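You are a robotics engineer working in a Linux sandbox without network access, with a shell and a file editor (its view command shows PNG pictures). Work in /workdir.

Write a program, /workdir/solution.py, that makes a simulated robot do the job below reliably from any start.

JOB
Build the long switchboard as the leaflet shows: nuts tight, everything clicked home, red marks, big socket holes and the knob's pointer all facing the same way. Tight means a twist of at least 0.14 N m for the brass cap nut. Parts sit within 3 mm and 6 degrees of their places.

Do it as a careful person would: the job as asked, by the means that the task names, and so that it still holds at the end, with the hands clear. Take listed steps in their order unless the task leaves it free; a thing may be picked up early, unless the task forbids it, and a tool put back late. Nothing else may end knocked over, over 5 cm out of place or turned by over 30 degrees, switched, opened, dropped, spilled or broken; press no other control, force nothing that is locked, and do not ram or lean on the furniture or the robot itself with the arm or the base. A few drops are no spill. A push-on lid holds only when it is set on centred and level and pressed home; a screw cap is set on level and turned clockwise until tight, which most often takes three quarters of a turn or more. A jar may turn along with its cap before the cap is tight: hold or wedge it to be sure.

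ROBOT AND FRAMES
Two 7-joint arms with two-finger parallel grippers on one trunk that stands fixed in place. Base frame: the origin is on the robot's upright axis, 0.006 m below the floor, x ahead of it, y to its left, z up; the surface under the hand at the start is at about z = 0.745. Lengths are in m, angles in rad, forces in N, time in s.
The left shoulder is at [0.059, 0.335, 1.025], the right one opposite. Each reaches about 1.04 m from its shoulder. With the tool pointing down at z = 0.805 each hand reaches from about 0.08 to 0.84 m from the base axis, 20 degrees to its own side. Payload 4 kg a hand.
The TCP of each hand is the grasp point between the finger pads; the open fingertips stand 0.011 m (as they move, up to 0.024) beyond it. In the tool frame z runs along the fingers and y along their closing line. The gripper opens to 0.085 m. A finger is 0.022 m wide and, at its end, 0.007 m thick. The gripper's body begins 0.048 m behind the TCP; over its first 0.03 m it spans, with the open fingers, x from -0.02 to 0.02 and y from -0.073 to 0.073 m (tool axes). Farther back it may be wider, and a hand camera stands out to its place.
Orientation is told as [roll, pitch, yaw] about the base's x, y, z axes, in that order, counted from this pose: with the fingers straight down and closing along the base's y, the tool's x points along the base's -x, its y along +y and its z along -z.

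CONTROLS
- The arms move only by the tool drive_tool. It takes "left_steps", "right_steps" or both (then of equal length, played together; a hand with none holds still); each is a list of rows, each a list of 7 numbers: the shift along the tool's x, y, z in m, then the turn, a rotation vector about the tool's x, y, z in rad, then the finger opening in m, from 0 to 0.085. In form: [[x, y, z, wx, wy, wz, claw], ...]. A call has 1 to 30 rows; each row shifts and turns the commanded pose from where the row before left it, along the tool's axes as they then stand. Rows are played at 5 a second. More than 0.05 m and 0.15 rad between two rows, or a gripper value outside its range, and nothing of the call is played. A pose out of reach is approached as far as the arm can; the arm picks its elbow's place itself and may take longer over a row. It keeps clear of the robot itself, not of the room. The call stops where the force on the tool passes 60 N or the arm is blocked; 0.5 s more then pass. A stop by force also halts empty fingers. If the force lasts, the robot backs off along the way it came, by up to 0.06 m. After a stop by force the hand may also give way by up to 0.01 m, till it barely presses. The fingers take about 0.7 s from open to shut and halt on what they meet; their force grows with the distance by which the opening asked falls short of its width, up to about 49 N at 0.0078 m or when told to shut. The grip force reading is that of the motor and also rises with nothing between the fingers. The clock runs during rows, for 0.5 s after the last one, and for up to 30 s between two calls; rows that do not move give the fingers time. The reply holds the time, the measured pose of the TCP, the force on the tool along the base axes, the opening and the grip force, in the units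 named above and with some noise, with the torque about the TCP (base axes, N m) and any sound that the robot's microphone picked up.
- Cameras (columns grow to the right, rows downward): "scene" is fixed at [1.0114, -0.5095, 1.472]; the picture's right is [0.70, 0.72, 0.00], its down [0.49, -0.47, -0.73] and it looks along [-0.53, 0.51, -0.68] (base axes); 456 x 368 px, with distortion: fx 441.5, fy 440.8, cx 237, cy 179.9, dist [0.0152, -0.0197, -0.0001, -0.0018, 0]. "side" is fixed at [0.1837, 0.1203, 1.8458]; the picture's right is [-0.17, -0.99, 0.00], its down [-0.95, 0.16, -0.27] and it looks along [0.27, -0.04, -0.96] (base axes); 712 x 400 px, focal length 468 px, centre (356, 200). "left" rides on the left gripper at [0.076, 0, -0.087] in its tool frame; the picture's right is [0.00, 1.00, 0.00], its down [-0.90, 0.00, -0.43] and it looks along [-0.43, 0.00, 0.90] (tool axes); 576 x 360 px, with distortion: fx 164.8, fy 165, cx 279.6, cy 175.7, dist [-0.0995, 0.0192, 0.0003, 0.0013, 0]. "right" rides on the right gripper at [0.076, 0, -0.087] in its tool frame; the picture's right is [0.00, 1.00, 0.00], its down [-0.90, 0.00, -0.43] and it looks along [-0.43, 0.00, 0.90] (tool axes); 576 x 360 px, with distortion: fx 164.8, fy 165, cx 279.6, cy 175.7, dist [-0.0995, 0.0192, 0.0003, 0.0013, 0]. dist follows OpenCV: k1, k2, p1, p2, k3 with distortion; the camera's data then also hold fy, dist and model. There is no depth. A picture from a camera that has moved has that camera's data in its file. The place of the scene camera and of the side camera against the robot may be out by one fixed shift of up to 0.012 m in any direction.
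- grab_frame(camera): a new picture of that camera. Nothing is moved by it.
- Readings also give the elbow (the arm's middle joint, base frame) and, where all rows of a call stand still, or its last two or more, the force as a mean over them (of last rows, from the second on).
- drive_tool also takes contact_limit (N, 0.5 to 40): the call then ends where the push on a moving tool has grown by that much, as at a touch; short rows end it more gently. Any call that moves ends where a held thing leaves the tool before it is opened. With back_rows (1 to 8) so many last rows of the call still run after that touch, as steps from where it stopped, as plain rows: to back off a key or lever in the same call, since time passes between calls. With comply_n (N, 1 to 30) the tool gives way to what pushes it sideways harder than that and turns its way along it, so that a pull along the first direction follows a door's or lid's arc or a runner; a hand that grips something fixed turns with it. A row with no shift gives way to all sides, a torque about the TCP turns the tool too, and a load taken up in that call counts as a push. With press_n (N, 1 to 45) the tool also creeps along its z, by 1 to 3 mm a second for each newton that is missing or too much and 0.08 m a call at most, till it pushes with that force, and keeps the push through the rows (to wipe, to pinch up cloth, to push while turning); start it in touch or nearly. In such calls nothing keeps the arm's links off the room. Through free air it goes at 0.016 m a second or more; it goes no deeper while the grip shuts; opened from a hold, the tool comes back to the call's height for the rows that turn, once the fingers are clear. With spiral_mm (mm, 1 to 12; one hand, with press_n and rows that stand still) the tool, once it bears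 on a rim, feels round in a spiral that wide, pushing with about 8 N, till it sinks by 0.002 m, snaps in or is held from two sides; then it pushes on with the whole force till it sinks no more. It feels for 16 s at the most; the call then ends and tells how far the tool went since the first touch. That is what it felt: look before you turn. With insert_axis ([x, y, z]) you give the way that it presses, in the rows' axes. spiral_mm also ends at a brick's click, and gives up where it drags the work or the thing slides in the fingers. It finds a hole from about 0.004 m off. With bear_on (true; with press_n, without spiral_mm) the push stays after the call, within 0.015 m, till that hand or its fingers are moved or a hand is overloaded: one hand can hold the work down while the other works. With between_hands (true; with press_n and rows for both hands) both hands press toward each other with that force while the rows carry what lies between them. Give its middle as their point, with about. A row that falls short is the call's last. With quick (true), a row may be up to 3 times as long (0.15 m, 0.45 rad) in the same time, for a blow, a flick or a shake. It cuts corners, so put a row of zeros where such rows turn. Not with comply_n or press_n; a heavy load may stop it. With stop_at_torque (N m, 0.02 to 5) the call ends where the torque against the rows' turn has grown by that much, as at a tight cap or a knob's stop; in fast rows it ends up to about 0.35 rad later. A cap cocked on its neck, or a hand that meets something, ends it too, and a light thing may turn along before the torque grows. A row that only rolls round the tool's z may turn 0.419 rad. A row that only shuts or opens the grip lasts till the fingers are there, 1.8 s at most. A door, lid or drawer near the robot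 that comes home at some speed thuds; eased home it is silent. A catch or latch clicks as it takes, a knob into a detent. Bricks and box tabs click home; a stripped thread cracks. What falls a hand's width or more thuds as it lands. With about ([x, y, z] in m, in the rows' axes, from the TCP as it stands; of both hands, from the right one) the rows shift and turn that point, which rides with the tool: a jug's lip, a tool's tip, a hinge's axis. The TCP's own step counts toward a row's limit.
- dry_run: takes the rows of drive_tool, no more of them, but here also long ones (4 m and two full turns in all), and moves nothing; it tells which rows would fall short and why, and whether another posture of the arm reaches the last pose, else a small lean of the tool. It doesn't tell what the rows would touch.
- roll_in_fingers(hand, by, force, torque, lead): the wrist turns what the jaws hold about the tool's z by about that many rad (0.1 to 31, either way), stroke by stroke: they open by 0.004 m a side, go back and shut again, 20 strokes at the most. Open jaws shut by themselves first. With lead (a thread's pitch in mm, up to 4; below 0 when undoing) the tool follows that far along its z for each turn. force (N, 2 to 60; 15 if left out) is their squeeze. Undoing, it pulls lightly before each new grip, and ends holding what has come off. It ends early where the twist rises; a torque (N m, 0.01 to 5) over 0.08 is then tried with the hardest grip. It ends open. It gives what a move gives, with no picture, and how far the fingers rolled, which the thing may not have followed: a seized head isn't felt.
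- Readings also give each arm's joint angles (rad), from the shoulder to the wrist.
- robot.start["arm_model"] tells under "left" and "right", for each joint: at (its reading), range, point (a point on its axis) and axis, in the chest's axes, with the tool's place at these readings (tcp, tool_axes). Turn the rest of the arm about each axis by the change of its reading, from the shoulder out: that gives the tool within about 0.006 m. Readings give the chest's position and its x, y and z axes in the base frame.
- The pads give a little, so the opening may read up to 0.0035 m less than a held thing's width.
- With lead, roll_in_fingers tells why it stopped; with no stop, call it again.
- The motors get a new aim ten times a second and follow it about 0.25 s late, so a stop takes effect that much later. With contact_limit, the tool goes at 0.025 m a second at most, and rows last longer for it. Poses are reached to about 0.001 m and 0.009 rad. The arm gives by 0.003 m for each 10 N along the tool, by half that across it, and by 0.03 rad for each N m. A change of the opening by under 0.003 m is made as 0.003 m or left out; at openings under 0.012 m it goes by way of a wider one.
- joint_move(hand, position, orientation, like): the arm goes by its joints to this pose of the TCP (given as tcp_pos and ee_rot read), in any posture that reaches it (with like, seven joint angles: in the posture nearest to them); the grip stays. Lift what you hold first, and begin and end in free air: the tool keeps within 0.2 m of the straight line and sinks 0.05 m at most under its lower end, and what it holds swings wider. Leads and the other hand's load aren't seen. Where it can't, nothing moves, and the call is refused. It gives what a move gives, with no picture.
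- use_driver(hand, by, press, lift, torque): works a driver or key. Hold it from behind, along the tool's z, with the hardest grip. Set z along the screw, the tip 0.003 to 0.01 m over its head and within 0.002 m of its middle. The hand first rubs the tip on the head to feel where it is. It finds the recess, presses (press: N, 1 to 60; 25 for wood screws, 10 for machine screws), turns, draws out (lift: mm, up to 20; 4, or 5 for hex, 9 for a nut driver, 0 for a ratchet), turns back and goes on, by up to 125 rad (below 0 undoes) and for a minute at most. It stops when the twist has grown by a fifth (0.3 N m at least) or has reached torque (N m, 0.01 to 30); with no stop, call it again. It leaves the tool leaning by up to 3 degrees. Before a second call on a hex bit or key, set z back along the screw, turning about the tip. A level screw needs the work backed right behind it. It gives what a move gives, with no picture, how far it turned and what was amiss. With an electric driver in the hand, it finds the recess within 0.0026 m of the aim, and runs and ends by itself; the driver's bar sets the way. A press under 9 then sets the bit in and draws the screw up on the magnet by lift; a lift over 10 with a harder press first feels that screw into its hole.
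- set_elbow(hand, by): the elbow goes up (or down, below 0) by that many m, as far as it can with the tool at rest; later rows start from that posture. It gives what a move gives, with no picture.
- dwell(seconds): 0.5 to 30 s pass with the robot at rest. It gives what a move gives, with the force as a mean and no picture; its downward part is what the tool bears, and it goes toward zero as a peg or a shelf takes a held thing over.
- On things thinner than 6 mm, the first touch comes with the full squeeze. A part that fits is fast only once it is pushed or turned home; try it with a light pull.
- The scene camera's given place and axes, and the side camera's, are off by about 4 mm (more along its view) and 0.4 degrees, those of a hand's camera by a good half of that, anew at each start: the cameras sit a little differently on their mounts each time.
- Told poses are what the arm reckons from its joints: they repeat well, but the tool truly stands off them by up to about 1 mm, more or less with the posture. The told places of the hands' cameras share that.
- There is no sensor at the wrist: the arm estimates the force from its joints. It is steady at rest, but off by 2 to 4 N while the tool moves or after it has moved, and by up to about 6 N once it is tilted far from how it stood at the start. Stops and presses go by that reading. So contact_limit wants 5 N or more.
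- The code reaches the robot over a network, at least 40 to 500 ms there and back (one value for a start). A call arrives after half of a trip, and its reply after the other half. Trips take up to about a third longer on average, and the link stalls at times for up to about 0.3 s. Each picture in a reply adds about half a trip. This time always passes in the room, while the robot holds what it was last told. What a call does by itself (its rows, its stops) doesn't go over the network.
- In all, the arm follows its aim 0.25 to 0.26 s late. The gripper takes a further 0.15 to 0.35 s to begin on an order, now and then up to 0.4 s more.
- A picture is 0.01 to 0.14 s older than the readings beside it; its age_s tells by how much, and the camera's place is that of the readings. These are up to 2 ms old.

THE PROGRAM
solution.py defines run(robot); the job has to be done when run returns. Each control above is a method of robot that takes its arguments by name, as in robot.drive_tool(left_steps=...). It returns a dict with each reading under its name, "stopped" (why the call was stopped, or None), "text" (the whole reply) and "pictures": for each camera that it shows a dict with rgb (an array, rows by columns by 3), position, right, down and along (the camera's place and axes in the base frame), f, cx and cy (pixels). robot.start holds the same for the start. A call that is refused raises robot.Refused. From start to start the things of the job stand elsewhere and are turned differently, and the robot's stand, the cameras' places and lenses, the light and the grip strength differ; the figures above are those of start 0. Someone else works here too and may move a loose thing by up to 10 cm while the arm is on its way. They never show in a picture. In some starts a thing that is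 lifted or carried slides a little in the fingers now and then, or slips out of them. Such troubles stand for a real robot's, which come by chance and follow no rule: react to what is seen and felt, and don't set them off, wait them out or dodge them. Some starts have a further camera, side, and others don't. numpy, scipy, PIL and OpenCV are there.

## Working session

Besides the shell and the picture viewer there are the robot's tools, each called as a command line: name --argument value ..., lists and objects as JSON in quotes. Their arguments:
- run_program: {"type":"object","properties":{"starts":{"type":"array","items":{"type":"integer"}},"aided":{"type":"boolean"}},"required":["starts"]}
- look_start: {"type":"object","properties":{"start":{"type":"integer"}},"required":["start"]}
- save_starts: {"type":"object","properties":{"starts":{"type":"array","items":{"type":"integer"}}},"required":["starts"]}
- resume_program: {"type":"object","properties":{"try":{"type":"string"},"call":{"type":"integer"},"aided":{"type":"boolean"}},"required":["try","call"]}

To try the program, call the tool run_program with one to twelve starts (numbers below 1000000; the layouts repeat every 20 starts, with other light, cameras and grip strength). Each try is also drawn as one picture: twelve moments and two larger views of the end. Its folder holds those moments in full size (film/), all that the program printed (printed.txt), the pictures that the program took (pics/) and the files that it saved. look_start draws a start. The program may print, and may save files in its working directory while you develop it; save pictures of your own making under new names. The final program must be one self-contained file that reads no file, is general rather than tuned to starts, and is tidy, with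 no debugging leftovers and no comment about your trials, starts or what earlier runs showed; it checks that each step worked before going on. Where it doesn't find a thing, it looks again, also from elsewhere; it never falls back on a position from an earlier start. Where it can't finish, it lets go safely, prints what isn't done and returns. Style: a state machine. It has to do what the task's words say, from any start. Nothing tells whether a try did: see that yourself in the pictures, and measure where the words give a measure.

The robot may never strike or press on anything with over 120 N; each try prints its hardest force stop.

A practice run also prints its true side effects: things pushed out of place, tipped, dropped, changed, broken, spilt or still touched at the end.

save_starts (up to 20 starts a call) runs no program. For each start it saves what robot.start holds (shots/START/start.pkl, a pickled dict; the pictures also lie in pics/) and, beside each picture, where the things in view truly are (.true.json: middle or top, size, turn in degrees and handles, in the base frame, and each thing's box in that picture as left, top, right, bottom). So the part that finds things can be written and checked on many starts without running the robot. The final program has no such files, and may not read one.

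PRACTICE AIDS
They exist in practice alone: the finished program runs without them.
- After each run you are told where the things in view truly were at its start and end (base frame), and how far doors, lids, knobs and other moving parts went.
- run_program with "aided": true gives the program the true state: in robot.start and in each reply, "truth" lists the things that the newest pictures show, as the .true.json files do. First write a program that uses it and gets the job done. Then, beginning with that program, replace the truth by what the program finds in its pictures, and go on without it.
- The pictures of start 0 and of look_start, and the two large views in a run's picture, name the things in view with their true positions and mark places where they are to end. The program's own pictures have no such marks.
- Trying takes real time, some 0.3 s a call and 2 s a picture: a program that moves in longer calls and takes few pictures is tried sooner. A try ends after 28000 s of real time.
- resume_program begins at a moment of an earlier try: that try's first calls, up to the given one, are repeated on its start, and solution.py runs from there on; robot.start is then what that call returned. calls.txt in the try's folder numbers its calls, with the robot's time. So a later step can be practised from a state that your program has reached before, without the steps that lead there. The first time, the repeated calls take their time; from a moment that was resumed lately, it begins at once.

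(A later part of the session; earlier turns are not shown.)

```bash
cd /workdir && cat src/45_recognise.py src/50_stock.py
```

```text
# ---------------------------------------------------------------------------
# Recognising the loose parts
# ---------------------------------------------------------------------------

CROP_SIZE, CROP_PITCH = 144, 0.7 * MM
EDGE_WORTH = 2.0
ANY_WAY = np.diag([MM, MM, MM, 0.06, 0.06, 0.06])
NO_TILTING = ANY_WAY[[0, 1, 2, 5]]


def axes_along(z, hint):
    x = unit(np.cross(hint, z))
    return np.column_stack([x, np.cross(z, x), z])


def attitudes(ups, step):
    """Rotations that turn each of these directions of a part upward, each with many turns about the upright."""
    return np.array([[spin(Z, degrees) @ axes_along(up, Y).T for degrees in range(0, 360, step)] for up in ups])


ANY_ATTITUDES = attitudes(spread_directions(80), 20)
REST_ATTITUDES = {kind: attitudes([spin(Y, tilt) @ Z for tilt in (*tilts, -tilts[1])], 10) for kind, tilts in RESTS.items()}
ROUND_ATTITUDES = np.array([spin(Z, degrees) @ spin(X, tilt) for tilt, step in
                            ((0, 360), (45, 45), (90, 20), (135, 45), (180, 360)) for degrees in range(0, 360, step)])


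class Crop:
    """The surroundings of a point, as one view would show them if it looked straight at that point."""

    def __init__(self, bench, view, point, others=()):
        self.eye = Pose(view.eye.p, axes_along(unit(point - view.eye.p), view.eye.R[:, 1]))
        self.focal = np.float32(np.linalg.norm(point - view.eye.p) / CROP_PITCH)
        across, down = np.meshgrid(*[np.arange(CROP_SIZE) - CROP_SIZE / 2] * 2)
        rays = unit(np.dstack([across, down, 0 * down + self.focal])) @ self.eye.R.T
        pixels = view.project(self.eye.p + rays)
        self.rgb = sample(view.rgb, pixels)
        free = np.uint8(~bench.hides(self.eye.p, rays, point))
        for other in others:
            corners = self.eye.inverse(other.corners)
            cv2.fillConvexPoly(free, hull(corners[:, :2] * self.focal / corners[:, 2:] + CROP_SIZE / 2), 0)
        valid = free * sample(view.unmasked(3), pixels)
        light, yellow, red = view.camera.tones(self.rgb)
        window = cv2.getStructuringElement(cv2.MORPH_ELLIPSE, (21, 21))
        spot = ramp(cv2.morphologyEx(light, cv2.MORPH_BLACKHAT, window), 0.03, 0.3)
        blush = cv2.morphologyEx(cv2.GaussianBlur(red, (0, 0), 1), cv2.MORPH_TOPHAT, window)
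        tint = 1.3 * blush / (cv2.dilate(blush, window) + 0.1)
        hoop = cv2.circle(np.zeros((15, 15), np.uint8), (7, 7), 7, 1)
        hole = ramp(cv2.erode(light, hoop) - cv2.erode(light, None), 0.03, 0.35)
        paints = [(sample(layer, pixels) / 100 - 1) * valid for layer in bench.evidence(view)]
        self.paints = np.vstack(paints + [(mark - 0.3) * valid for mark in (spot, tint, hole)]).astype(np.float32)
        self.blurred = cv2.GaussianBlur(self.paints, (0, 0), 3)
        slopes = [cv2.Scharr(tone, -1, 1, 0) + 1j * cv2.Scharr(tone, -1, 0, 1) for tone in (np.exp(light / 2) * 2, yellow)]
        energy = cv2.GaussianBlur(sum(np.abs(slope) ** 2 for slope in slopes), (0, 0), 2.5)
        grain = sum(slope ** 2 for slope in slopes) / (energy + 1.0) / 2 * valid
        self.grain = np.dstack([grain.real, grain.imag]).astype(np.float32)

    def pixels(self, p, R, points):
        placed = (R.reshape(-1, 3) @ points).reshape(len(R), 3, -1) + p[..., None]
        zoom = self.focal / placed[:, 2]
        return [np.clip(placed[:, i] * zoom + CROP_SIZE / 2, 0, CROP_SIZE - 1) for i in (0, 1)]

    def score(self, samples, p, R, sharp):
        """How many square mm speak for each pose; p and R hold groups of poses that lie close together."""
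        groups = p.shape[:2]
        layers = np.repeat(samples.looks(np.float32(R[:, 0, 2])), groups[1], 0)
        p, R = np.float32(self.eye.inverse(p)).reshape(-1, 3), np.float32(self.eye.R.T @ R).reshape(-1, 3, 3)
        toward = -np.einsum("hij,hi->hj", R, unit(p))
        line = np.argmax(toward[::groups[1]] @ SIGHT_LINES.T, 1)
        across, down = self.pixels(p, R, samples.points)
        found = cv2.remap(self.paints if sharp else self.blurred, across, down + layers * CROP_SIZE, cv2.INTER_LINEAR)
        total = (found * np.minimum(toward @ samples.normals, 1)).reshape(*groups, -1) @ samples.areas[line, :, None]
        if sharp:
            grain = cv2.remap(self.grain, *self.pixels(p, R, samples.edge_points), cv2.INTER_LINEAR)
            a, b = R[:, 0] @ samples.tangents, R[:, 1] @ samples.tangents
            along = ((b * b - a * a) * grain[..., 0] - 2 * a * b * grain[..., 1]) / np.sqrt(a * a + b * b + 1e-3)
            total += EDGE_WORTH * along.reshape(*groups, -1) @ samples.lengths[line, :, None]
        return total[..., 0]


@dataclass(eq=False)
class Part:
    """A part as it was last seen."""
    shape: Shape
    pose: Pose
    score: float = 0.0

    @property
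    def kind(self):
        return self.shape.kind

    @property
    def centre(self):
        return self.pose(self.shape.centre)

    @property
    def corners(self):
        return self.pose(self.shape.corners)


def best_views(bench, views, point, count):
    """Near views that show a point with room around it, from directions as different as may be."""
    around = point + np.vstack([ring(8) * 0.025, ring(4) * 0.008])
    worth = np.array([np.mean(view.shows(view.project(around)) & ~bench.hides(view.eye.p, unit(around - view.eye.p), point)) ** 3
                      * unit(view.eye.inverse(point))[2] / np.linalg.norm(view.eye.p - point) for view in views])
    lines = unit([view.eye.p - point for view in views])
    chosen = []
    while len(chosen) < count and worth.max() > 0.7:
        chosen.append(views[worth.argmax()])
        worth *= ramp(np.linalg.norm(lines - lines[worth.argmax()], axis=1), 0, 0.5)
    return chosen


class Matcher:
    """Finds the pose of a shape that best explains some crops and lets it rest on the bench."""

    def __init__(self, bench, crops, shape):
        self.bench, self.crops, self.shape = bench, crops, shape

    def off_rest(self, R):
        """By how many degrees these attitudes are tilted beyond the nearest natural one."""
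        beyond = np.degrees(np.arccos(np.clip(R[..., 2, 2:], -1, 1))) - RESTS[self.shape.kind]
        return np.take_along_axis(beyond, np.abs(beyond).argmin(-1)[..., None], -1)[..., 0]

    def doubt(self, p, R, sharp):
        """What speaks against poses whatever the pictures show."""
        frame = np.swapaxes(R @ self.shape.coarse.edge_points, -1, -2) + p[..., None, :]
        askew = np.minimum(np.abs(self.off_rest(R)), 10) * (4 if self.shape.kind in ROUND else 2)
        return 30 * np.clip(self.bench.unrest(frame) - 2, 0, 12) + sharp * askew

    def rate(self, p, R, sharp):
        samples = self.shape.fine if sharp else self.shape.coarse
        return np.average([crop.score(samples, p, R, sharp) for crop in self.crops], 0,
                          [crop.focal ** -1.5 for crop in self.crops])

    def climb(self, p, R, strides, sharp, freedom=ANY_WAY):
        """Improve many poses of the shape's centre at once, in strides of so many mm; the best comes first."""
        count = len(freedom)
        probes = np.vstack([np.zeros(count), np.eye(count), -np.eye(count)])
        p, each = np.broadcast_to(p, (len(R), 3)), np.arange(len(R))
        for stride in strides:
            def trial(steps):
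                steps = stride * steps @ freedom
                turns = turn(steps[..., 3:].reshape(-1, 3)).reshape(len(steps), -1, 3, 3)
                moved = p[:, None] + steps[..., :3], turns @ R[:, None]
                return *moved, self.rate(*moved, sharp) - self.doubt(*moved, sharp)

            scores = trial(probes[None])[2]
            here, ahead, behind = np.split(scores, [1, 1 + count], 1)
            leap = (ahead - behind) / np.maximum(2 * (2 * here - ahead - behind), np.abs(ahead - behind) / 1.5 + 1e-6)
            moved_p, moved_R, scores = trial(np.stack([0 * leap, leap, leap / 2, probes[scores.argmax(1)]], 1))
            best = scores.argmax(1)
            p, R, scores = moved_p[each, best], moved_R[each, best], scores[each, best]
        order = np.argsort(-scores)
        return p[order], R[order], scores[order]

    def sweep(self, point, choices, count, freedom):
        """Climb from the best turn about the upright of each of the likeliest ways to lie."""
        R = choices.reshape(-1, 1, 3, 3)
        scores = self.rate(np.broadcast_to(point, R.shape[:3]), R, False).reshape(choices.shape[:2])
        ups = np.argsort(-scores.max(1))[:count]
        return self.climb(point, choices[ups, scores[ups].argmax(1)], (3, 3, 2), False, freedom)

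    def rough(self, point):
        """The likeliest poses near a point, both askew and at rest on level ground, and the best score."""
        for _ in range(2):
            p, R, scores = self.sweep(point, ANY_ATTITUDES, 20, ANY_WAY)
            point = p[0]
        rest_p, rest_R, _ = self.sweep(point, REST_ATTITUDES[self.shape.kind], 4, NO_TILTING)
        return np.vstack([p, rest_p]), np.vstack([R, rest_R]), scores[0]

    def exact(self, p, R):
        """The part that fits best, starting from rough poses and trying its look-alike sides too."""
        if self.shape.kind in ROUND:
            p, R = p[0], ROUND_ATTITUDES
        p, R, _ = self.climb(p, R, (1.5, 1), True, NO_TILTING)
        p, R, _ = self.climb(p[:10], R[:10], (1.5, 1.5, 1), True)
        if self.shape.kind == "knob":
            sides = [spin(Y, over) @ spin(Z, degrees) for over in (0, 180) for degrees in range(0, 360, 20)]
            p, R, _ = self.climb(p[0], R[0] @ sides, (1.5, 1), True)
        p, R, scores = self.climb(np.vstack([p[:2], p[:2]]), np.vstack([R[:2], R[:2] @ spin(Z, 180)]),
                                  (1, 0.7, 0.5, 0.5, 0.3), True)
        beyond = self.off_rest(R[0])
        R = spin(unit(np.cross(R[0, :, 2], Z)), beyond * (abs(beyond) < 4)) @ R[0]
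        return Part(self.shape, Pose(p[0] - R @ self.shape.centre, R), float(scores[0]))


def along_pointer(views, knob):
    """A knob's pose turned the last few degrees, so that its y runs along the red line on its top."""
    xs, ys = np.meshgrid(np.linspace(-4, 4, 33), np.linspace(3.5, 11.5, 33))
    strip, total, weights = knob.pose(np.dstack([xs, ys, 0 * xs]) * knob.shape.size), 0, 1
    for view in views:
        pixels, way = view.project(strip), view.eye.p - knob.pose.p
        if degrees_between(way, knob.pose.R[:, 2]) < 60 and view.shows(pixels).all():
            green = sample(np.float32(view.rgb[..., 1]), pixels)
            line = np.maximum(np.minimum(green[:, :1], green[:, -1:]) - green, 0.01) ** 1.5
            slope = np.polyfit(ys[:, 0], np.average(xs, 1, line), 1, w=line.sum(1))[0]
            total, weights = total + np.clip(slope, -0.15, 0.15) / (way @ way) ** 2, weights + 1 / (way @ way) ** 2
    return knob.pose @ Pose(R=turn(-Z * total / weights))


# ---------------------------------------------------------------------------
# Keeping stock of the parts
# ---------------------------------------------------------------------------

LEAST_SCORE = dict(switch=280, lamp=280, holder=280, socket=600, fan=600, knob=220, nut=160, carrier=250)
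CABLE_THICKNESS = 14
KIT_REACH = 480


def round_window(size):
    return cv2.getStructuringElement(cv2.MORPH_ELLIPSE, (size, size))


class Stock:
    """What is known of the parts: a find is a patch on the bench, with its best reading as each kind."""

    def __init__(self, bench, wanted):
        self.bench, self.wanted = bench, wanted
        self.shapes = {kind: Shape(kind, bench.scale) for kind in SOLIDS}
        self.finds, self.fitted = [], []
        self.cables = np.zeros(bench.height[::2, ::2].shape, np.uint8)

    @property
    def loose(self):
        """The readings of the finds that agree best with what the kit still holds."""
        wanted = list(self.wanted)
        for part in self.fitted:
            wanted.remove(part.kind)
        merit = np.array([[max(find[kind].score - LEAST_SCORE[kind], 0) if kind in find else 0 for kind in wanted]
                          for find in self.finds]).reshape(len(self.finds), len(wanted))
        return [self.finds[i][wanted[j]] for i, j in zip(*linear_sum_assignment(merit, True)) if merit[i, j] > 0]

    @property
    def missing(self):
        return len(self.wanted) - len(self.fitted) - len(self.loose)

    def expect(self, part):
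        self.finds.append({part.kind: part})

    def forget(self, part):
        self.finds = [find for find in self.finds if part not in find.values()]

    def footprint(self, part, cell):
        return hull((self.bench.local(part.corners)[:, :2] - MAP_LOW) / cell)

    def patches(self, views):
        """Maps in cells of 2 mm: where the views agree on something pale, brassy or either, and what they cover."""
        ground = ndimage.grey_opening(self.bench.height[::2, ::2], 9)
        looks = [np.dstack([paints[some].max(0) for some in ([SLANT, RED], [BRASS], [WHITE, BRASS])])
                 for paints in map(self.bench.evidence, views)]
        agreed = False
        for height in (9, 20):
            grid = self.bench.world(map_grid(2, ground + height)).astype(np.float32)
            total, weights = 0, 2.0
            for view, look in zip(views, looks):
                pixels, way = view.project(grid), np.float32(view.eye.p) - grid
                weight = way[..., 2] ** 2 / np.sum(way ** 2, -1) ** 2 * sample(view.clear, pixels)
                total, weights = total + weight[..., None] * sample(look, pixels), weights + weight
            agreed |= cv2.GaussianBlur(total / weights[..., None], (0, 0), 1) > 130
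        return *np.moveaxis(agreed, 2, 0), weights > 12, self.bench.world(map_grid(2, ground + 12))

    def update(self, views, near=None, radius=0.14):
        """Read every patch that no known part explains, and forget the parts that are not where they were."""
        pale, brassy, either, covered, points = self.patches(views)
        labels, _ = ndimage.label(cv2.dilate(np.uint8(brassy), round_window(3)))
        for label, box in enumerate(ndimage.find_objects(labels), 1):
            if near is None and max(labels[box].shape) > 35:
                self.cables[labels == label] = 1
        covered &= (self.bench.surface[::2, ::2] != OTHER) & (np.abs(map_grid(2)[..., :2] - [0, -50]) < [580, 270]).all(2)
        if near is not None:
            covered &= np.linalg.norm((points - near)[..., :2], axis=-1) < radius
        patches = cv2.morphologyEx(np.uint8(pale | either & (self.cables == 0)), cv2.MORPH_OPEN, round_window(5))
        for part in self.loose:
            under = cv2.fillConvexPoly(0 * patches, self.footprint(part, 2), 1) > 0
            if covered[under].all() and patches[under].mean() < 0.25:
                self.forget(part)
        known = self.loose
        self.finds = [find for find in self.finds if any(part in known for part in find.values())]
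        known += self.fitted
        if near is not None:
            known += self.read(views, near, known)
        patches *= covered
        for _ in range(30):
            for part in known:
                patches &= 1 - cv2.dilate(cv2.fillConvexPoly(0 * patches, self.footprint(part, 2), 1), round_window(9))
            density = cv2.GaussianBlur(np.float32(patches), (0, 0), 5) * patches
            if density.max() < 0.17:
                break
            peak = np.unravel_index(density.argmax(), density.shape)
            labels, point = ndimage.label(patches)[0], points[peak]
            for _ in range(3):
                patch = (labels == labels[peak]) & (np.linalg.norm((points - point)[..., :2], axis=-1) < 0.032)
                point = points[patch].mean(0)
            patches[patch & (np.linalg.norm(points - points[peak], axis=-1) < 0.02)] = 0
            known += self.read(views, point, known)

    def read(self, views, point, known):
        """Note the credible readings of what lies at a point; gives a list with the best one, if any."""
        others = [part for part in known if np.linalg.norm(part.centre - point) < 0.09]
        views = best_views(self.bench, views, point, 4)
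        if len(views) < 2:
            return []
        crops = [Crop(self.bench, view, point, others) for view in views]
        matchers = [Matcher(self.bench, crops, shape) for kind, shape in self.shapes.items() if kind in RESTS]
        rough = [matcher.rough(point) for matcher in matchers]
        parts = [matcher.exact(p, R) for matcher, (p, R, score) in zip(matchers, rough)
                 if score > 0.35 * max(own[2] for own in rough)]
        for part in parts:
            part.score -= 2 * max(abs(self.bench.local(point)[0]) - KIT_REACH, 0)
            if part.kind == "knob":
                part.pose = along_pointer(views, part)
        find = {part.kind: part for part in parts if part.score > LEAST_SCORE[part.kind]}
        self.finds.append(find)
        return sorted(find.values(), key=lambda part: part.score)[-1:]

    def obstacles(self, without=None):
        """The bench's height map with the cables and the parts on it."""
        height = self.bench.height + CABLE_THICKNESS * np.kron(self.cables, np.ones((2, 2), np.uint8))
        for part in self.loose + self.fitted:
            if part is not without:
                points = self.bench.local(part.pose(part.shape.cloud))
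                np.maximum.at(height, cells_under(points), points[:, 2])
        return height
```

```bash
cd /workdir && cat src/35_shapes.py src/40_bench.py; cat dev/x3.py
```

```text
# ---------------------------------------------------------------------------
# The loose parts: origin in the middle of the top face, y toward the mark; sizes in mm before scaling
# ---------------------------------------------------------------------------

# The paints; the light comes from above, so a white face looks dimmer where it slants or is steep
WHITE, SLANT, STEEP, DARK, BRASS, RED, SPOT, TINT, HOLE = range(9)


def spread_directions(count):
    """Unit vectors spread evenly over the sphere."""
    height = 1 - (2 * np.arange(count) + 1) / count
    angle = np.arange(count) * np.pi * (3 - np.sqrt(5))
    return np.column_stack([*(np.sqrt(1 - height ** 2) * [np.cos(angle), np.sin(angle)]), height])


def midpoints(length, pitch):
    """Evenly spaced fractions of a length, at most a pitch apart."""
    count = int(length / pitch) + 1
    return (np.arange(count) + 0.5) / count


class Prism:
    """A convex solid of one paint: a polygon drawn out from a top to a bottom height."""

    def __init__(self, polygon, top, bottom, paint):
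        self.polygon, self.top, self.bottom, self.paint = polygon, top, bottom, paint
        self.sides = np.roll(polygon, -1, 0) - polygon
        self.normals = np.vstack([unit(np.cross(self.sides, Z)), Z, -Z])
        self.offsets = np.r_[np.sum(self.normals[:-2] * polygon, 1), top, -bottom]
        self.corners = np.vstack([polygon + Z * top, polygon + Z * bottom])

    def skin(self, pitch):
        """Rows of point, normal, paint and area."""
        low, size = self.polygon.min(0), np.ptp(self.polygon, axis=0)
        grid = low + size * np.array([(a, b, 0) for a in midpoints(size[0], pitch) for b in midpoints(size[1], pitch)])
        lid = grid[(grid @ self.normals[:-2].T < self.offsets[:-2]).all(1)]
        faces = [(lid + Z * z, normal, size[0] * size[1] / len(grid)) for z, normal in ((self.top, Z), (self.bottom, -Z))]
        height = self.top - self.bottom
        for start, side, normal in zip(self.polygon, self.sides, self.normals):
            length = np.linalg.norm(side)
            points = [start + side * a + Z * (self.bottom + height * b)
                      for a in midpoints(length, pitch) for b in midpoints(height, pitch)]
            faces.append((points, normal, length * height / len(points)))
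        return np.array([[*p, *normal, self.paint, area] for points, normal, area in faces for p in points])

    def edges(self, pitch):
        """Rows of point, the normals of the two faces that meet there, and length."""
        lines, walls = [], self.normals[:-2]
        for start, side, wall, before in zip(self.polygon, self.sides, walls, np.roll(walls, 1, 0)):
            lines.append((start + Z * self.top, side, Z, wall))
            if self.top - self.bottom > 0.5:
                lines.append((start + Z * self.bottom, side, -Z, wall))
                lines.append((start + Z * self.bottom, Z * (self.top - self.bottom), before, wall))
        return np.array([[*(start + way * t), *a, *b, np.linalg.norm(way) / len(fractions)]
                         for start, way, a, b in lines
                         for fractions in [midpoints(np.linalg.norm(way), pitch)] for t in fractions])

    def hides(self, points, direction):
        """Which rays from these points along one direction run through the solid."""
        rate = self.normals @ direction + 1e-9
        crossing = (self.offsets[:, None] - self.normals @ points.T) / rate[:, None]
        return np.maximum(crossing[rate < 0].max(0), 0) + 0.05 < crossing[rate > 0].min(0)


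def block(width, length, top, bottom, paint=WHITE, at=(0, 0)):
    square = np.array([[-1, -1, 0], [1, -1, 0], [1, 1, 0], [-1, 1, 0]]) / 2
    return Prism(square * [width, length, 0] + [*at, 0], top, bottom, paint)


def disc(diameter, top, bottom, paint=WHITE, at=(0, 0)):
    return Prism(ring(20 if diameter > 10 else 8) * diameter / 2 + [*at, 0], top, bottom, paint)


def module(width, *rest):
    return [block(width, 55, 0, -FLANGE), *rest]


def plate_around(x, width, length):
    """The plate with one cut-out: the two bars that bound it, then the two ends."""
    bar, ends = (PLATE_SIZE[1] - length) / 2, (PLATE_SIZE[0] - width) / 2 + np.array([x, -x])
    return ([block(width, bar, 0, -PLATE_THICKNESS, at=(x, side * (length + bar) / 2)) for side in (-1, 1)]
            + [block(end, PLATE_SIZE[1], 0, -PLATE_THICKNESS, at=(x + side * (width + end) / 2, 0))
               for side, end in zip((-1, 1), ends)])


FLANGE = 4.3
SOLIDS = dict(
    plate=plate_around(SLOTS[4][1], *CUTOUT_SIZE["socket"]),
    switch=module(21.9, block(11.3, 33.7, -FLANGE, -14.5), block(13, 26, 1.8, 0), block(10, 2, -14.5, -20.8),
                  *(block(6, 6, -14.5, -20.8, BRASS, (0, y)) for y in (-9.5, 9.5))),
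    lamp=module(21.9, block(14.2, 21, -FLANGE, -20.8), block(13, 21, 2.8, 0, RED)),
    holder=module(21.9, block(15.6, 31.6, -FLANGE, -20.8), block(10, 25.5, 0.2, 0, SPOT)),
    socket=module(44.2, block(31, 34, -FLANGE, -14.5), block(26, 28, -14.5, -20.8)),
    fan=module(44.2, block(35.7, 29, -FLANGE, -20.8, DARK), disc(5.8, 12.6, 0)),
    knob=[disc(26, 0, -15.7)],
    nut=[disc(18.8, -1.7, -12.3, BRASS), disc(13, 0, -13.7, BRASS)],
    carrier=[block(13.7, 31.4, 0, -13, DARK), block(9.3, 25, -13, -27.6),
             *(block(9.7, 4.5, -16.5, -25, BRASS, (0, y)) for y in (-8.7, 8.7))])

# Small dark spots and red tints that tell the sides apart: (paint, x, y, z, facing up or down, weight)
MARKS = dict(
    switch=[(TINT, x, 10, 2.8, 1, 40) for x in (-3, 0, 3)] + [(SPOT, 0, y, -20.8, -1, 60) for y in (-9.5, 9.5)],
    holder=[(SPOT, 0, y, 0.2, 1, 50) for y in (-3, 0, 3)],
    socket=[(HOLE, x, y, 0, 1, 90) for x, y in ((0, 11.5), (-9, -1.7), (9, -1.7), (-8.2, -10.5), (8.2, -10.5))],
    fan=[(SPOT, x, y, 0, 1, 30) for x, y in ((0, 17), (15, 8), (15, -8.5), (0, -16), (-15, -8.5),
                                             (-5, -22), (0, -22), (5, -22))],
    knob=[(TINT, 0, y, 0, 1, 70) for y in (4, 7, 10)] + [(HOLE, 0, 0, -15.7, -1, 150)],
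    nut=[(HOLE, 0, 0, -13.7, -1, 80)])

# The tilts at which each part can rest on level ground
RESTS = dict(switch=(0, 70, 180), lamp=(0, 76, 180), holder=(0, 79, 180), socket=(0, 65, 180), fan=(0, 74),
             knob=(0, 90, 180), nut=(0, 90, 180), carrier=(0, 90, 180))
ROUND = ("knob", "nut")
SYMMETRY = dict(nut=30, lamp=180, holder=180, carrier=180)

SIGHT_LINES = spread_directions(500).astype(np.float32)


class Samples:
    """Points on a shape's faces and edges, with the weight that each has along each line of sight."""

    def __init__(self, solids, marks, pitch, centre, size):
        def exposed(rows):
            return np.array([~np.any([solid.hides(rows[:, :3], line) for solid in solids], 0) for line in SIGHT_LINES])

        skin = np.vstack([solid.skin(pitch) for solid in solids])
        skin[(skin[:, 6] == WHITE) & (skin[:, 5] < -0.5), 6] = SLANT
        skin = np.vstack([skin] + [[x, y, z, 0, 0, 2 * up, paint, weight] for paint, x, y, z, up, weight in marks])
        weights = exposed(skin) * (SIGHT_LINES @ skin[:, 3:6].T > 0) * skin[:, 7]
        skin, self.areas = skin[weights.any(0)], np.float32(weights[:, weights.any(0)])
        self.points, self.normals = np.float32((skin[:, :3] - centre) * size).T, np.float32(skin[:, 3:6]).T
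        self.paints, self.dither = np.float32(skin[:, 6]), np.float32(np.arange(len(skin)) * 0.618 % 1)

        edges = np.vstack([solid.edges(1.3 * pitch) for solid in solids])
        first, second = edges[:, 3:6], edges[:, 6:9]
        faces_in_view = (SIGHT_LINES @ first.T > 0).astype(int) + (SIGHT_LINES @ second.T > 0)
        sharp = np.sum(first * second, 1) < 0.5
        weights = exposed(edges) * ((faces_in_view == 1) + 0.5 * (faces_in_view == 2) * sharp) * edges[:, 9]
        edges, self.lengths = edges[weights.any(0)], np.float32(weights[:, weights.any(0)])
        self.edge_points = np.float32((edges[:, :3] - centre) * size).T
        self.tangents = np.float32(unit(np.cross(edges[:, 3:6], edges[:, 6:9]))).T

    def looks(self, ups):
        """The paint that each point shows for each of these upward directions."""
        dimming = np.clip(2.1 - 1.75 * ups @ self.normals + self.dither / 2, WHITE, STEEP)
        return np.maximum(self.paints, np.floor(dimming))


class Shape:
    """A kind of part at the kit's scale."""

    def __init__(self, kind, scale):
        self.kind, self.solids, self.size = kind, SOLIDS[kind], scale * MM
        skin = np.vstack([solid.skin(1.5) for solid in self.solids])
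        self.cloud = skin[:, :3] * self.size
        self.centre = np.average(self.cloud, 0, skin[:, 7])
        self.corners = np.vstack([solid.corners for solid in self.solids]) * self.size

    @cached_property
    def coarse(self):
        return Samples(self.solids, [], 7, self.centre / self.size, self.size)

    @cached_property
    def fine(self):
        return Samples(self.solids, MARKS.get(self.kind, []), 3, self.centre / self.size, self.size)

    @cached_property
    def handles(self):
        """Every pair of opposite faces that the fingers can span; the first solid's ends serve for fitting."""
        if self.kind == "plate":
            return [Handle(self, solids, Y, True) for solids in (self.solids, self.solids[:1], self.solids[1:2])]
        any_side = self.kind in (*ROUND, "carrier")
        handles = [Handle(self, [solid], normal, index == 0 and (any_side or normal[0] == 0))
                   for index, solid in enumerate(self.solids[:1 if self.kind in ROUND else 2])
                   for normal in solid.normals[:len(solid.polygon) // 2]]
        handles.append(Handle(self, self.solids, Z, False))
        return [handle for handle in handles if handle.width < WIDE_OPEN]


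# ---------------------------------------------------------------------------
# The bench: maps of all that stands fast, in the frame of the box's rim and in mm before scaling
# ---------------------------------------------------------------------------

TABLE, BOARD, TIMBER, PLATE, OTHER = range(5)
TABLE_TOP, BOARD_TOP = -57.5, -45.5
PLATE_ON_BATTENS, BATTEN_X = np.array([0, -110, -28]), 118
MAP_LOW, MAP_HIGH = np.array([-660, -340]), np.array([660, 330])
FIXTURES = (
    [((-423, 423), (-188, 64), BOARD_TOP, BOARD), ((-175.5, 175.5), (-37, 37), 0, TIMBER)]
    + [((-407, -201), (y - 2.5, y + 2.5), -28, TIMBER) for y in (21.3, -21.7, -83.5, -126)]
    + [((201, 413), (y - 2.5, y + 2.5), -28, TIMBER) for y in (21.3, -21.7)]
    + [((x - 2.5, x + 2.5), (-97, -66), -30, TIMBER) for x in (217.5, 234)]
    + [((x - 5, x + 5), (-140, -80), -31, TIMBER) for x in (-BATTEN_X, BATTEN_X)]
    + [((152 * a, 186 * a), (13 * b, 47 * b), -33, TIMBER) for a in (-1, 1) for b in (-1, 1)]
    + [((x - 3, x + 3), (-3, 3), 13.5, TIMBER) for x in (-STUD_X, STUD_X)])
LEAFLET_HEIGHT, LEAFLET_SLOPE = 285, 1.8


def map_grid(pitch, height=0.0):
    xs, ys = np.meshgrid(*(np.arange(a, b, pitch, dtype=np.float32) for a, b in zip(MAP_LOW, MAP_HIGH)))
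    return np.dstack([xs, ys, np.zeros_like(xs) + height])


def cells_under(points):
    """Rows and columns of these points in a map with cells of 1 mm."""
    cells = np.clip(np.rint(points[..., :2] - MAP_LOW).astype(np.int32), 0, MAP_HIGH - MAP_LOW - 1)
    return cells[..., 1], cells[..., 0]


class Bench:
    """Where the kit is, how large it is, and how high and of what everything around it is."""

    def __init__(self, box, scale):
        self.box, self.scale = box, scale
        self.height = np.full((MAP_HIGH - MAP_LOW)[::-1], TABLE_TOP, np.float32)
        self.surface = np.full(self.height.shape, TABLE, np.uint8)
        for fixture in FIXTURES:
            self.add(*fixture)

    def world(self, points):
        return self.box(np.asarray(points) * (MM * self.scale))

    def local(self, points):
        return self.box.inverse(points) / (MM * self.scale)

    def pose(self, x, y, z):
        return Pose(self.world([x, y, z]), self.box.R)

    def add(self, xs, ys, top, surface):
        low, high = np.rint(np.sort([xs, ys]).T - MAP_LOW).astype(int)
        area = np.s_[low[1]:high[1] + 1, low[0]:high[0] + 1]
        self.surface[area][self.height[area] < top] = surface
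        self.height[area] = np.maximum(self.height[area], top)

    def mount_plate(self):
        for x, size, surface in [(x, CUTOUT_SIZE[kind], TIMBER) for kind, x in SLOTS] + [(0, PLATE_SIZE, PLATE)]:
            self.add(*(np.outer(size, [-0.5, 0.5]) + [[x], [0]]), PLATE_THICKNESS, surface)

    def balance(self, views):
        """Let each camera know how the grey kit board looks to it."""
        spots = map_grid(6, BOARD_TOP)[self.surface[::6, ::6] == BOARD]
        spots = self.world(spots[np.abs(spots[:, 0]) > 0.6 * PLATE_SIZE[0]])
        for camera in {view.camera for view in views}:
            seen = [sample(view.rgb, pixels[view.shows(pixels)][:, None])[:, 0] for view in views
                    if view.camera is camera for pixels in [view.project(spots)] if view.shows(pixels).any()]
            camera.grey = np.median(np.vstack(seen), 0).astype(np.float32)

    def warmth(self, views, grid):
        """How warm in tone the views show a grid of points, or NaN where none shows them."""
        points, total, weights = self.world(grid), 0, 0
        for view in views:
            pixels = view.project(points)
            weight = sample(view.clear, pixels) * unit(view.eye.p - points)[..., 2] ** 4
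            total = total + weight * sum(view.camera.tones(sample(view.rgb, pixels))[1:])
            weights = weights + weight
        return total / np.where(weights > 0.02, weights, np.nan)

    def chart_surroundings(self, views):
        """Add the table's front edge and the leaflet, both found where the warm tone of the wood ends."""
        grid = map_grid(4, TABLE_TOP)
        warmth = self.warmth(views, grid)
        usual = np.nanmedian(warmth[self.surface[::4, ::4] == TABLE])
        bare = np.nan_to_num(ramp(warmth / usual, 0.9, 0.3))
        self.surface[:4 * np.argmax(bare.mean(1) < 0.2)] = OTHER

        def front_edge(degrees):
            turned = grid @ spin(Z, degrees).T
            band = cv2.blur(sample(bare, (turned[..., :2] - MAP_LOW) / 4), (107, 3))
            step = ndimage.correlate1d(band, [-0.3, -0.3, 0, 0.5, 0.5], axis=0)
            step *= (np.abs(turned[..., :2] - [0, 180]) < [350, 100]).all(2)
            return step.max(), degrees, turned.reshape(-1, 3)[step.argmax()]

        _, degrees, middle = max(map(front_edge, range(-30, 31)))
        leaflet = Pose(middle, spin(Z, degrees))
        across, behind = np.meshgrid(np.arange(-300, 300, 2), np.arange(12, 28, 3))
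        paper = np.nan_to_num(ramp(self.warmth(views, leaflet(np.dstack([across, behind, behind * LEAFLET_SLOPE])))
                                   / usual, 0.9, 0.3)).mean(0)
        run = np.cumsum(paper - np.median(paper) / 2)
        left, right = across[0, [run.argmin(), run.argmax()]]
        across, behind, _ = np.moveaxis(leaflet.inverse(map_grid(1)), 2, 0)
        flare = np.clip(behind / 3, 0, 20)
        under = (across > left - flare) & (across < right + flare) & (behind > 0)
        self.height[under] = TABLE_TOP + np.minimum(3 + behind[under] * LEAFLET_SLOPE, LEAFLET_HEIGHT)
        self.surface[under] = OTHER

    def hides(self, eye, rays, point):
        """Which rays from an eye end on something that stands in front of a point."""
        eye, point, rays = self.local(eye), self.local(point), rays @ self.box.R
        hidden = np.zeros(rays.shape[:-1], bool)
        for level in np.arange(point[2] + 4, 14, 3):
            way = (level - eye[2]) / np.minimum(rays[..., 2], -0.02)
            hidden |= (self.height[cells_under(eye + rays * way[..., None])] >= level) & (way < np.linalg.norm(point - eye) - 8)
        return hidden

    def unrest(self, points):
        """By how many mm each set of points floats above the bench or reaches into it."""
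        points = self.local(points)
        heights = [self.height[cells_under(points + 2 * way)] for way in (X + Y, X - Y, Y - X, -X - Y)]
        return np.maximum((points[..., 2] - np.max(heights, 0)).min(-1), (np.min(heights, 0) - points[..., 2]).max(-1))

    def backdrop(self, view):
        """The kind of surface that each pixel would show if no loose part lay about."""
        eye, rays = self.local(view.eye.p), view.camera.ray_grid @ (self.box.R.T @ view.eye.R).T
        slope = (rays[..., :2] / np.minimum(rays[..., 2:], -0.02)).astype(np.float32)
        kinds = np.zeros(slope.shape[:2], np.uint8)
        for level in np.r_[np.arange(TABLE_TOP, 10, 4), np.arange(12, eye[2] - 10, 12)]:
            cells = slope * np.float32(level - eye[2]) + np.float32(eye[:2] - MAP_LOW)
            met = cv2.remap(self.height, cells, None, cv2.INTER_NEAREST, borderValue=TABLE_TOP) >= level
            kinds[met] = cv2.remap(self.surface, cells, None, cv2.INTER_NEAREST, borderValue=OTHER)[met]
        return cv2.resize(kinds, view.camera.shape[::-1], interpolation=cv2.INTER_NEAREST)

    def evidence(self, view):
        """For each paint and each pixel, from 0 (surely not that paint) over 100 (no telling) to 200."""
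        if view.evidence is None:
            light, yellow, red = view.camera.tones(view.rgb)
            behind = self.backdrop(view)
            board, timber, other = (cv2.dilate((behind == kind).astype(np.uint8), np.ones((7, 7))) > 0
                                    for kind in (BOARD, TIMBER, OTHER))
            grey = ramp(np.abs(yellow), 0.3, 0.16) * ramp(np.abs(red), 0.25, 0.13)
            plain = (grey * (behind == BOARD) * view.clear * ramp(np.abs(light + 0.1), 0.5, 0.35))[::4, ::4]
            level = cv2.GaussianBlur(plain * light[::4, ::4], (0, 0), 5) / (cv2.GaussianBlur(plain, (0, 0), 5) + 0.01)
            light = light - cv2.resize(level, light.shape[::-1])
            table = yellow[(behind == TABLE) & (view.clear > 0)]
            wood = np.where(timber, 0.7, np.where(behind == TABLE, np.median(table) if table.size > 500 else 0.5, 0.3))
            bright = ramp(light, 0.12, 0.35)
            white = np.where(board | other, bright, ramp(light, -0.3, 0.05)) * grey * 2 - 1
            slant = np.where(board | other, (1 + bright) / 2, 1) * ramp(light, -1.3, -0.7) * grey * 2 - 1
            steep = slant - ramp(light, 0.3, 0.55) * grey
            dark = ramp(light, -0.15, -0.5) * (1 + ramp(np.abs(yellow), 0.45, 0.25)) - 1
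            glare = np.maximum(ramp(light, 0.5, 0.8), ramp(view.rgb[..., 0] / np.float32(view.rgb[..., 0].max()), 0.8, 0.92))
            golden = yellow - wood + 0.2 * glare * (behind == BOARD)
            brass = np.maximum(ramp(golden, 0.05, 0.25) + ramp(golden, -0.1, 0.1), glare) - 1
            paints = np.stack([white, slant, steep, dark, brass, ramp(red - 0.4 * np.abs(yellow), 0.1, 0.3) * 2 - 1])
            paints[:, other] = np.minimum(paints[:, other], 0)
            paints[BRASS:, timber] = np.minimum(paints[BRASS:, timber], 0)
            view.evidence = (100.5 + 100 * paints).astype(np.uint8)
        return view.evidence



def run(robot):
    global _S
    _S=_Spy(robot); src='028_start3'
    try:
        _S.start=_pk.load(open(f'/workdir/runs/{src}/start.pkl','rb')); b=Builder(_S); _S.b=b; b.rig.call('dwell',seconds=0.5)
        d=min([e for e in events(src) if e['e']=='state'],key=lambda e:abs(e['t']-robot.start['time_s'])); restore(b,src,d)
        for a in b.rig.arms: a.aim=a.pose
        a=b.arm; seat=b.plate@Pose(np.array([123.75,0,22])*MM*b.scale)
        def tr(tag):
            a.look(); log(tag,[(t['name'][-5:],np.array(t['centre'])*1e3,t['yaw']) for t in _S.truth if t['name'] in('fan speed knob','long cover plate')],'T',a.reading('torque').tolist(),'F',a.reading('ft_force'),'yaw %.1f'%np.degrees(heading_of(a.pose.R)))
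        rise(a,.02); a.grip(.037); T=fingertips_on(seat.p-Z*9*MM,seat.R@pointing_down(180),.025)
        if not np.isfinite(a.strain(T)): T=fingertips_on(seat.p-Z*9*MM,seat.R@pointing_down(0),.025)
        a.go(T.shifted(Z*.03)); tr('before'); a.feel(T); a.grip(0); tr('grip')
        for k in range(4):
            r=a.drive([[0,0,0,0,0,-0.02,0]]*2+a.rest(2),stop_at_torque=0.4); tr('turn %s'%r['stopped'])
        a.grip(.037); tr('open'); rise(a,.03); tr('up')
    except Exception: log(_tb.format_exc())
```

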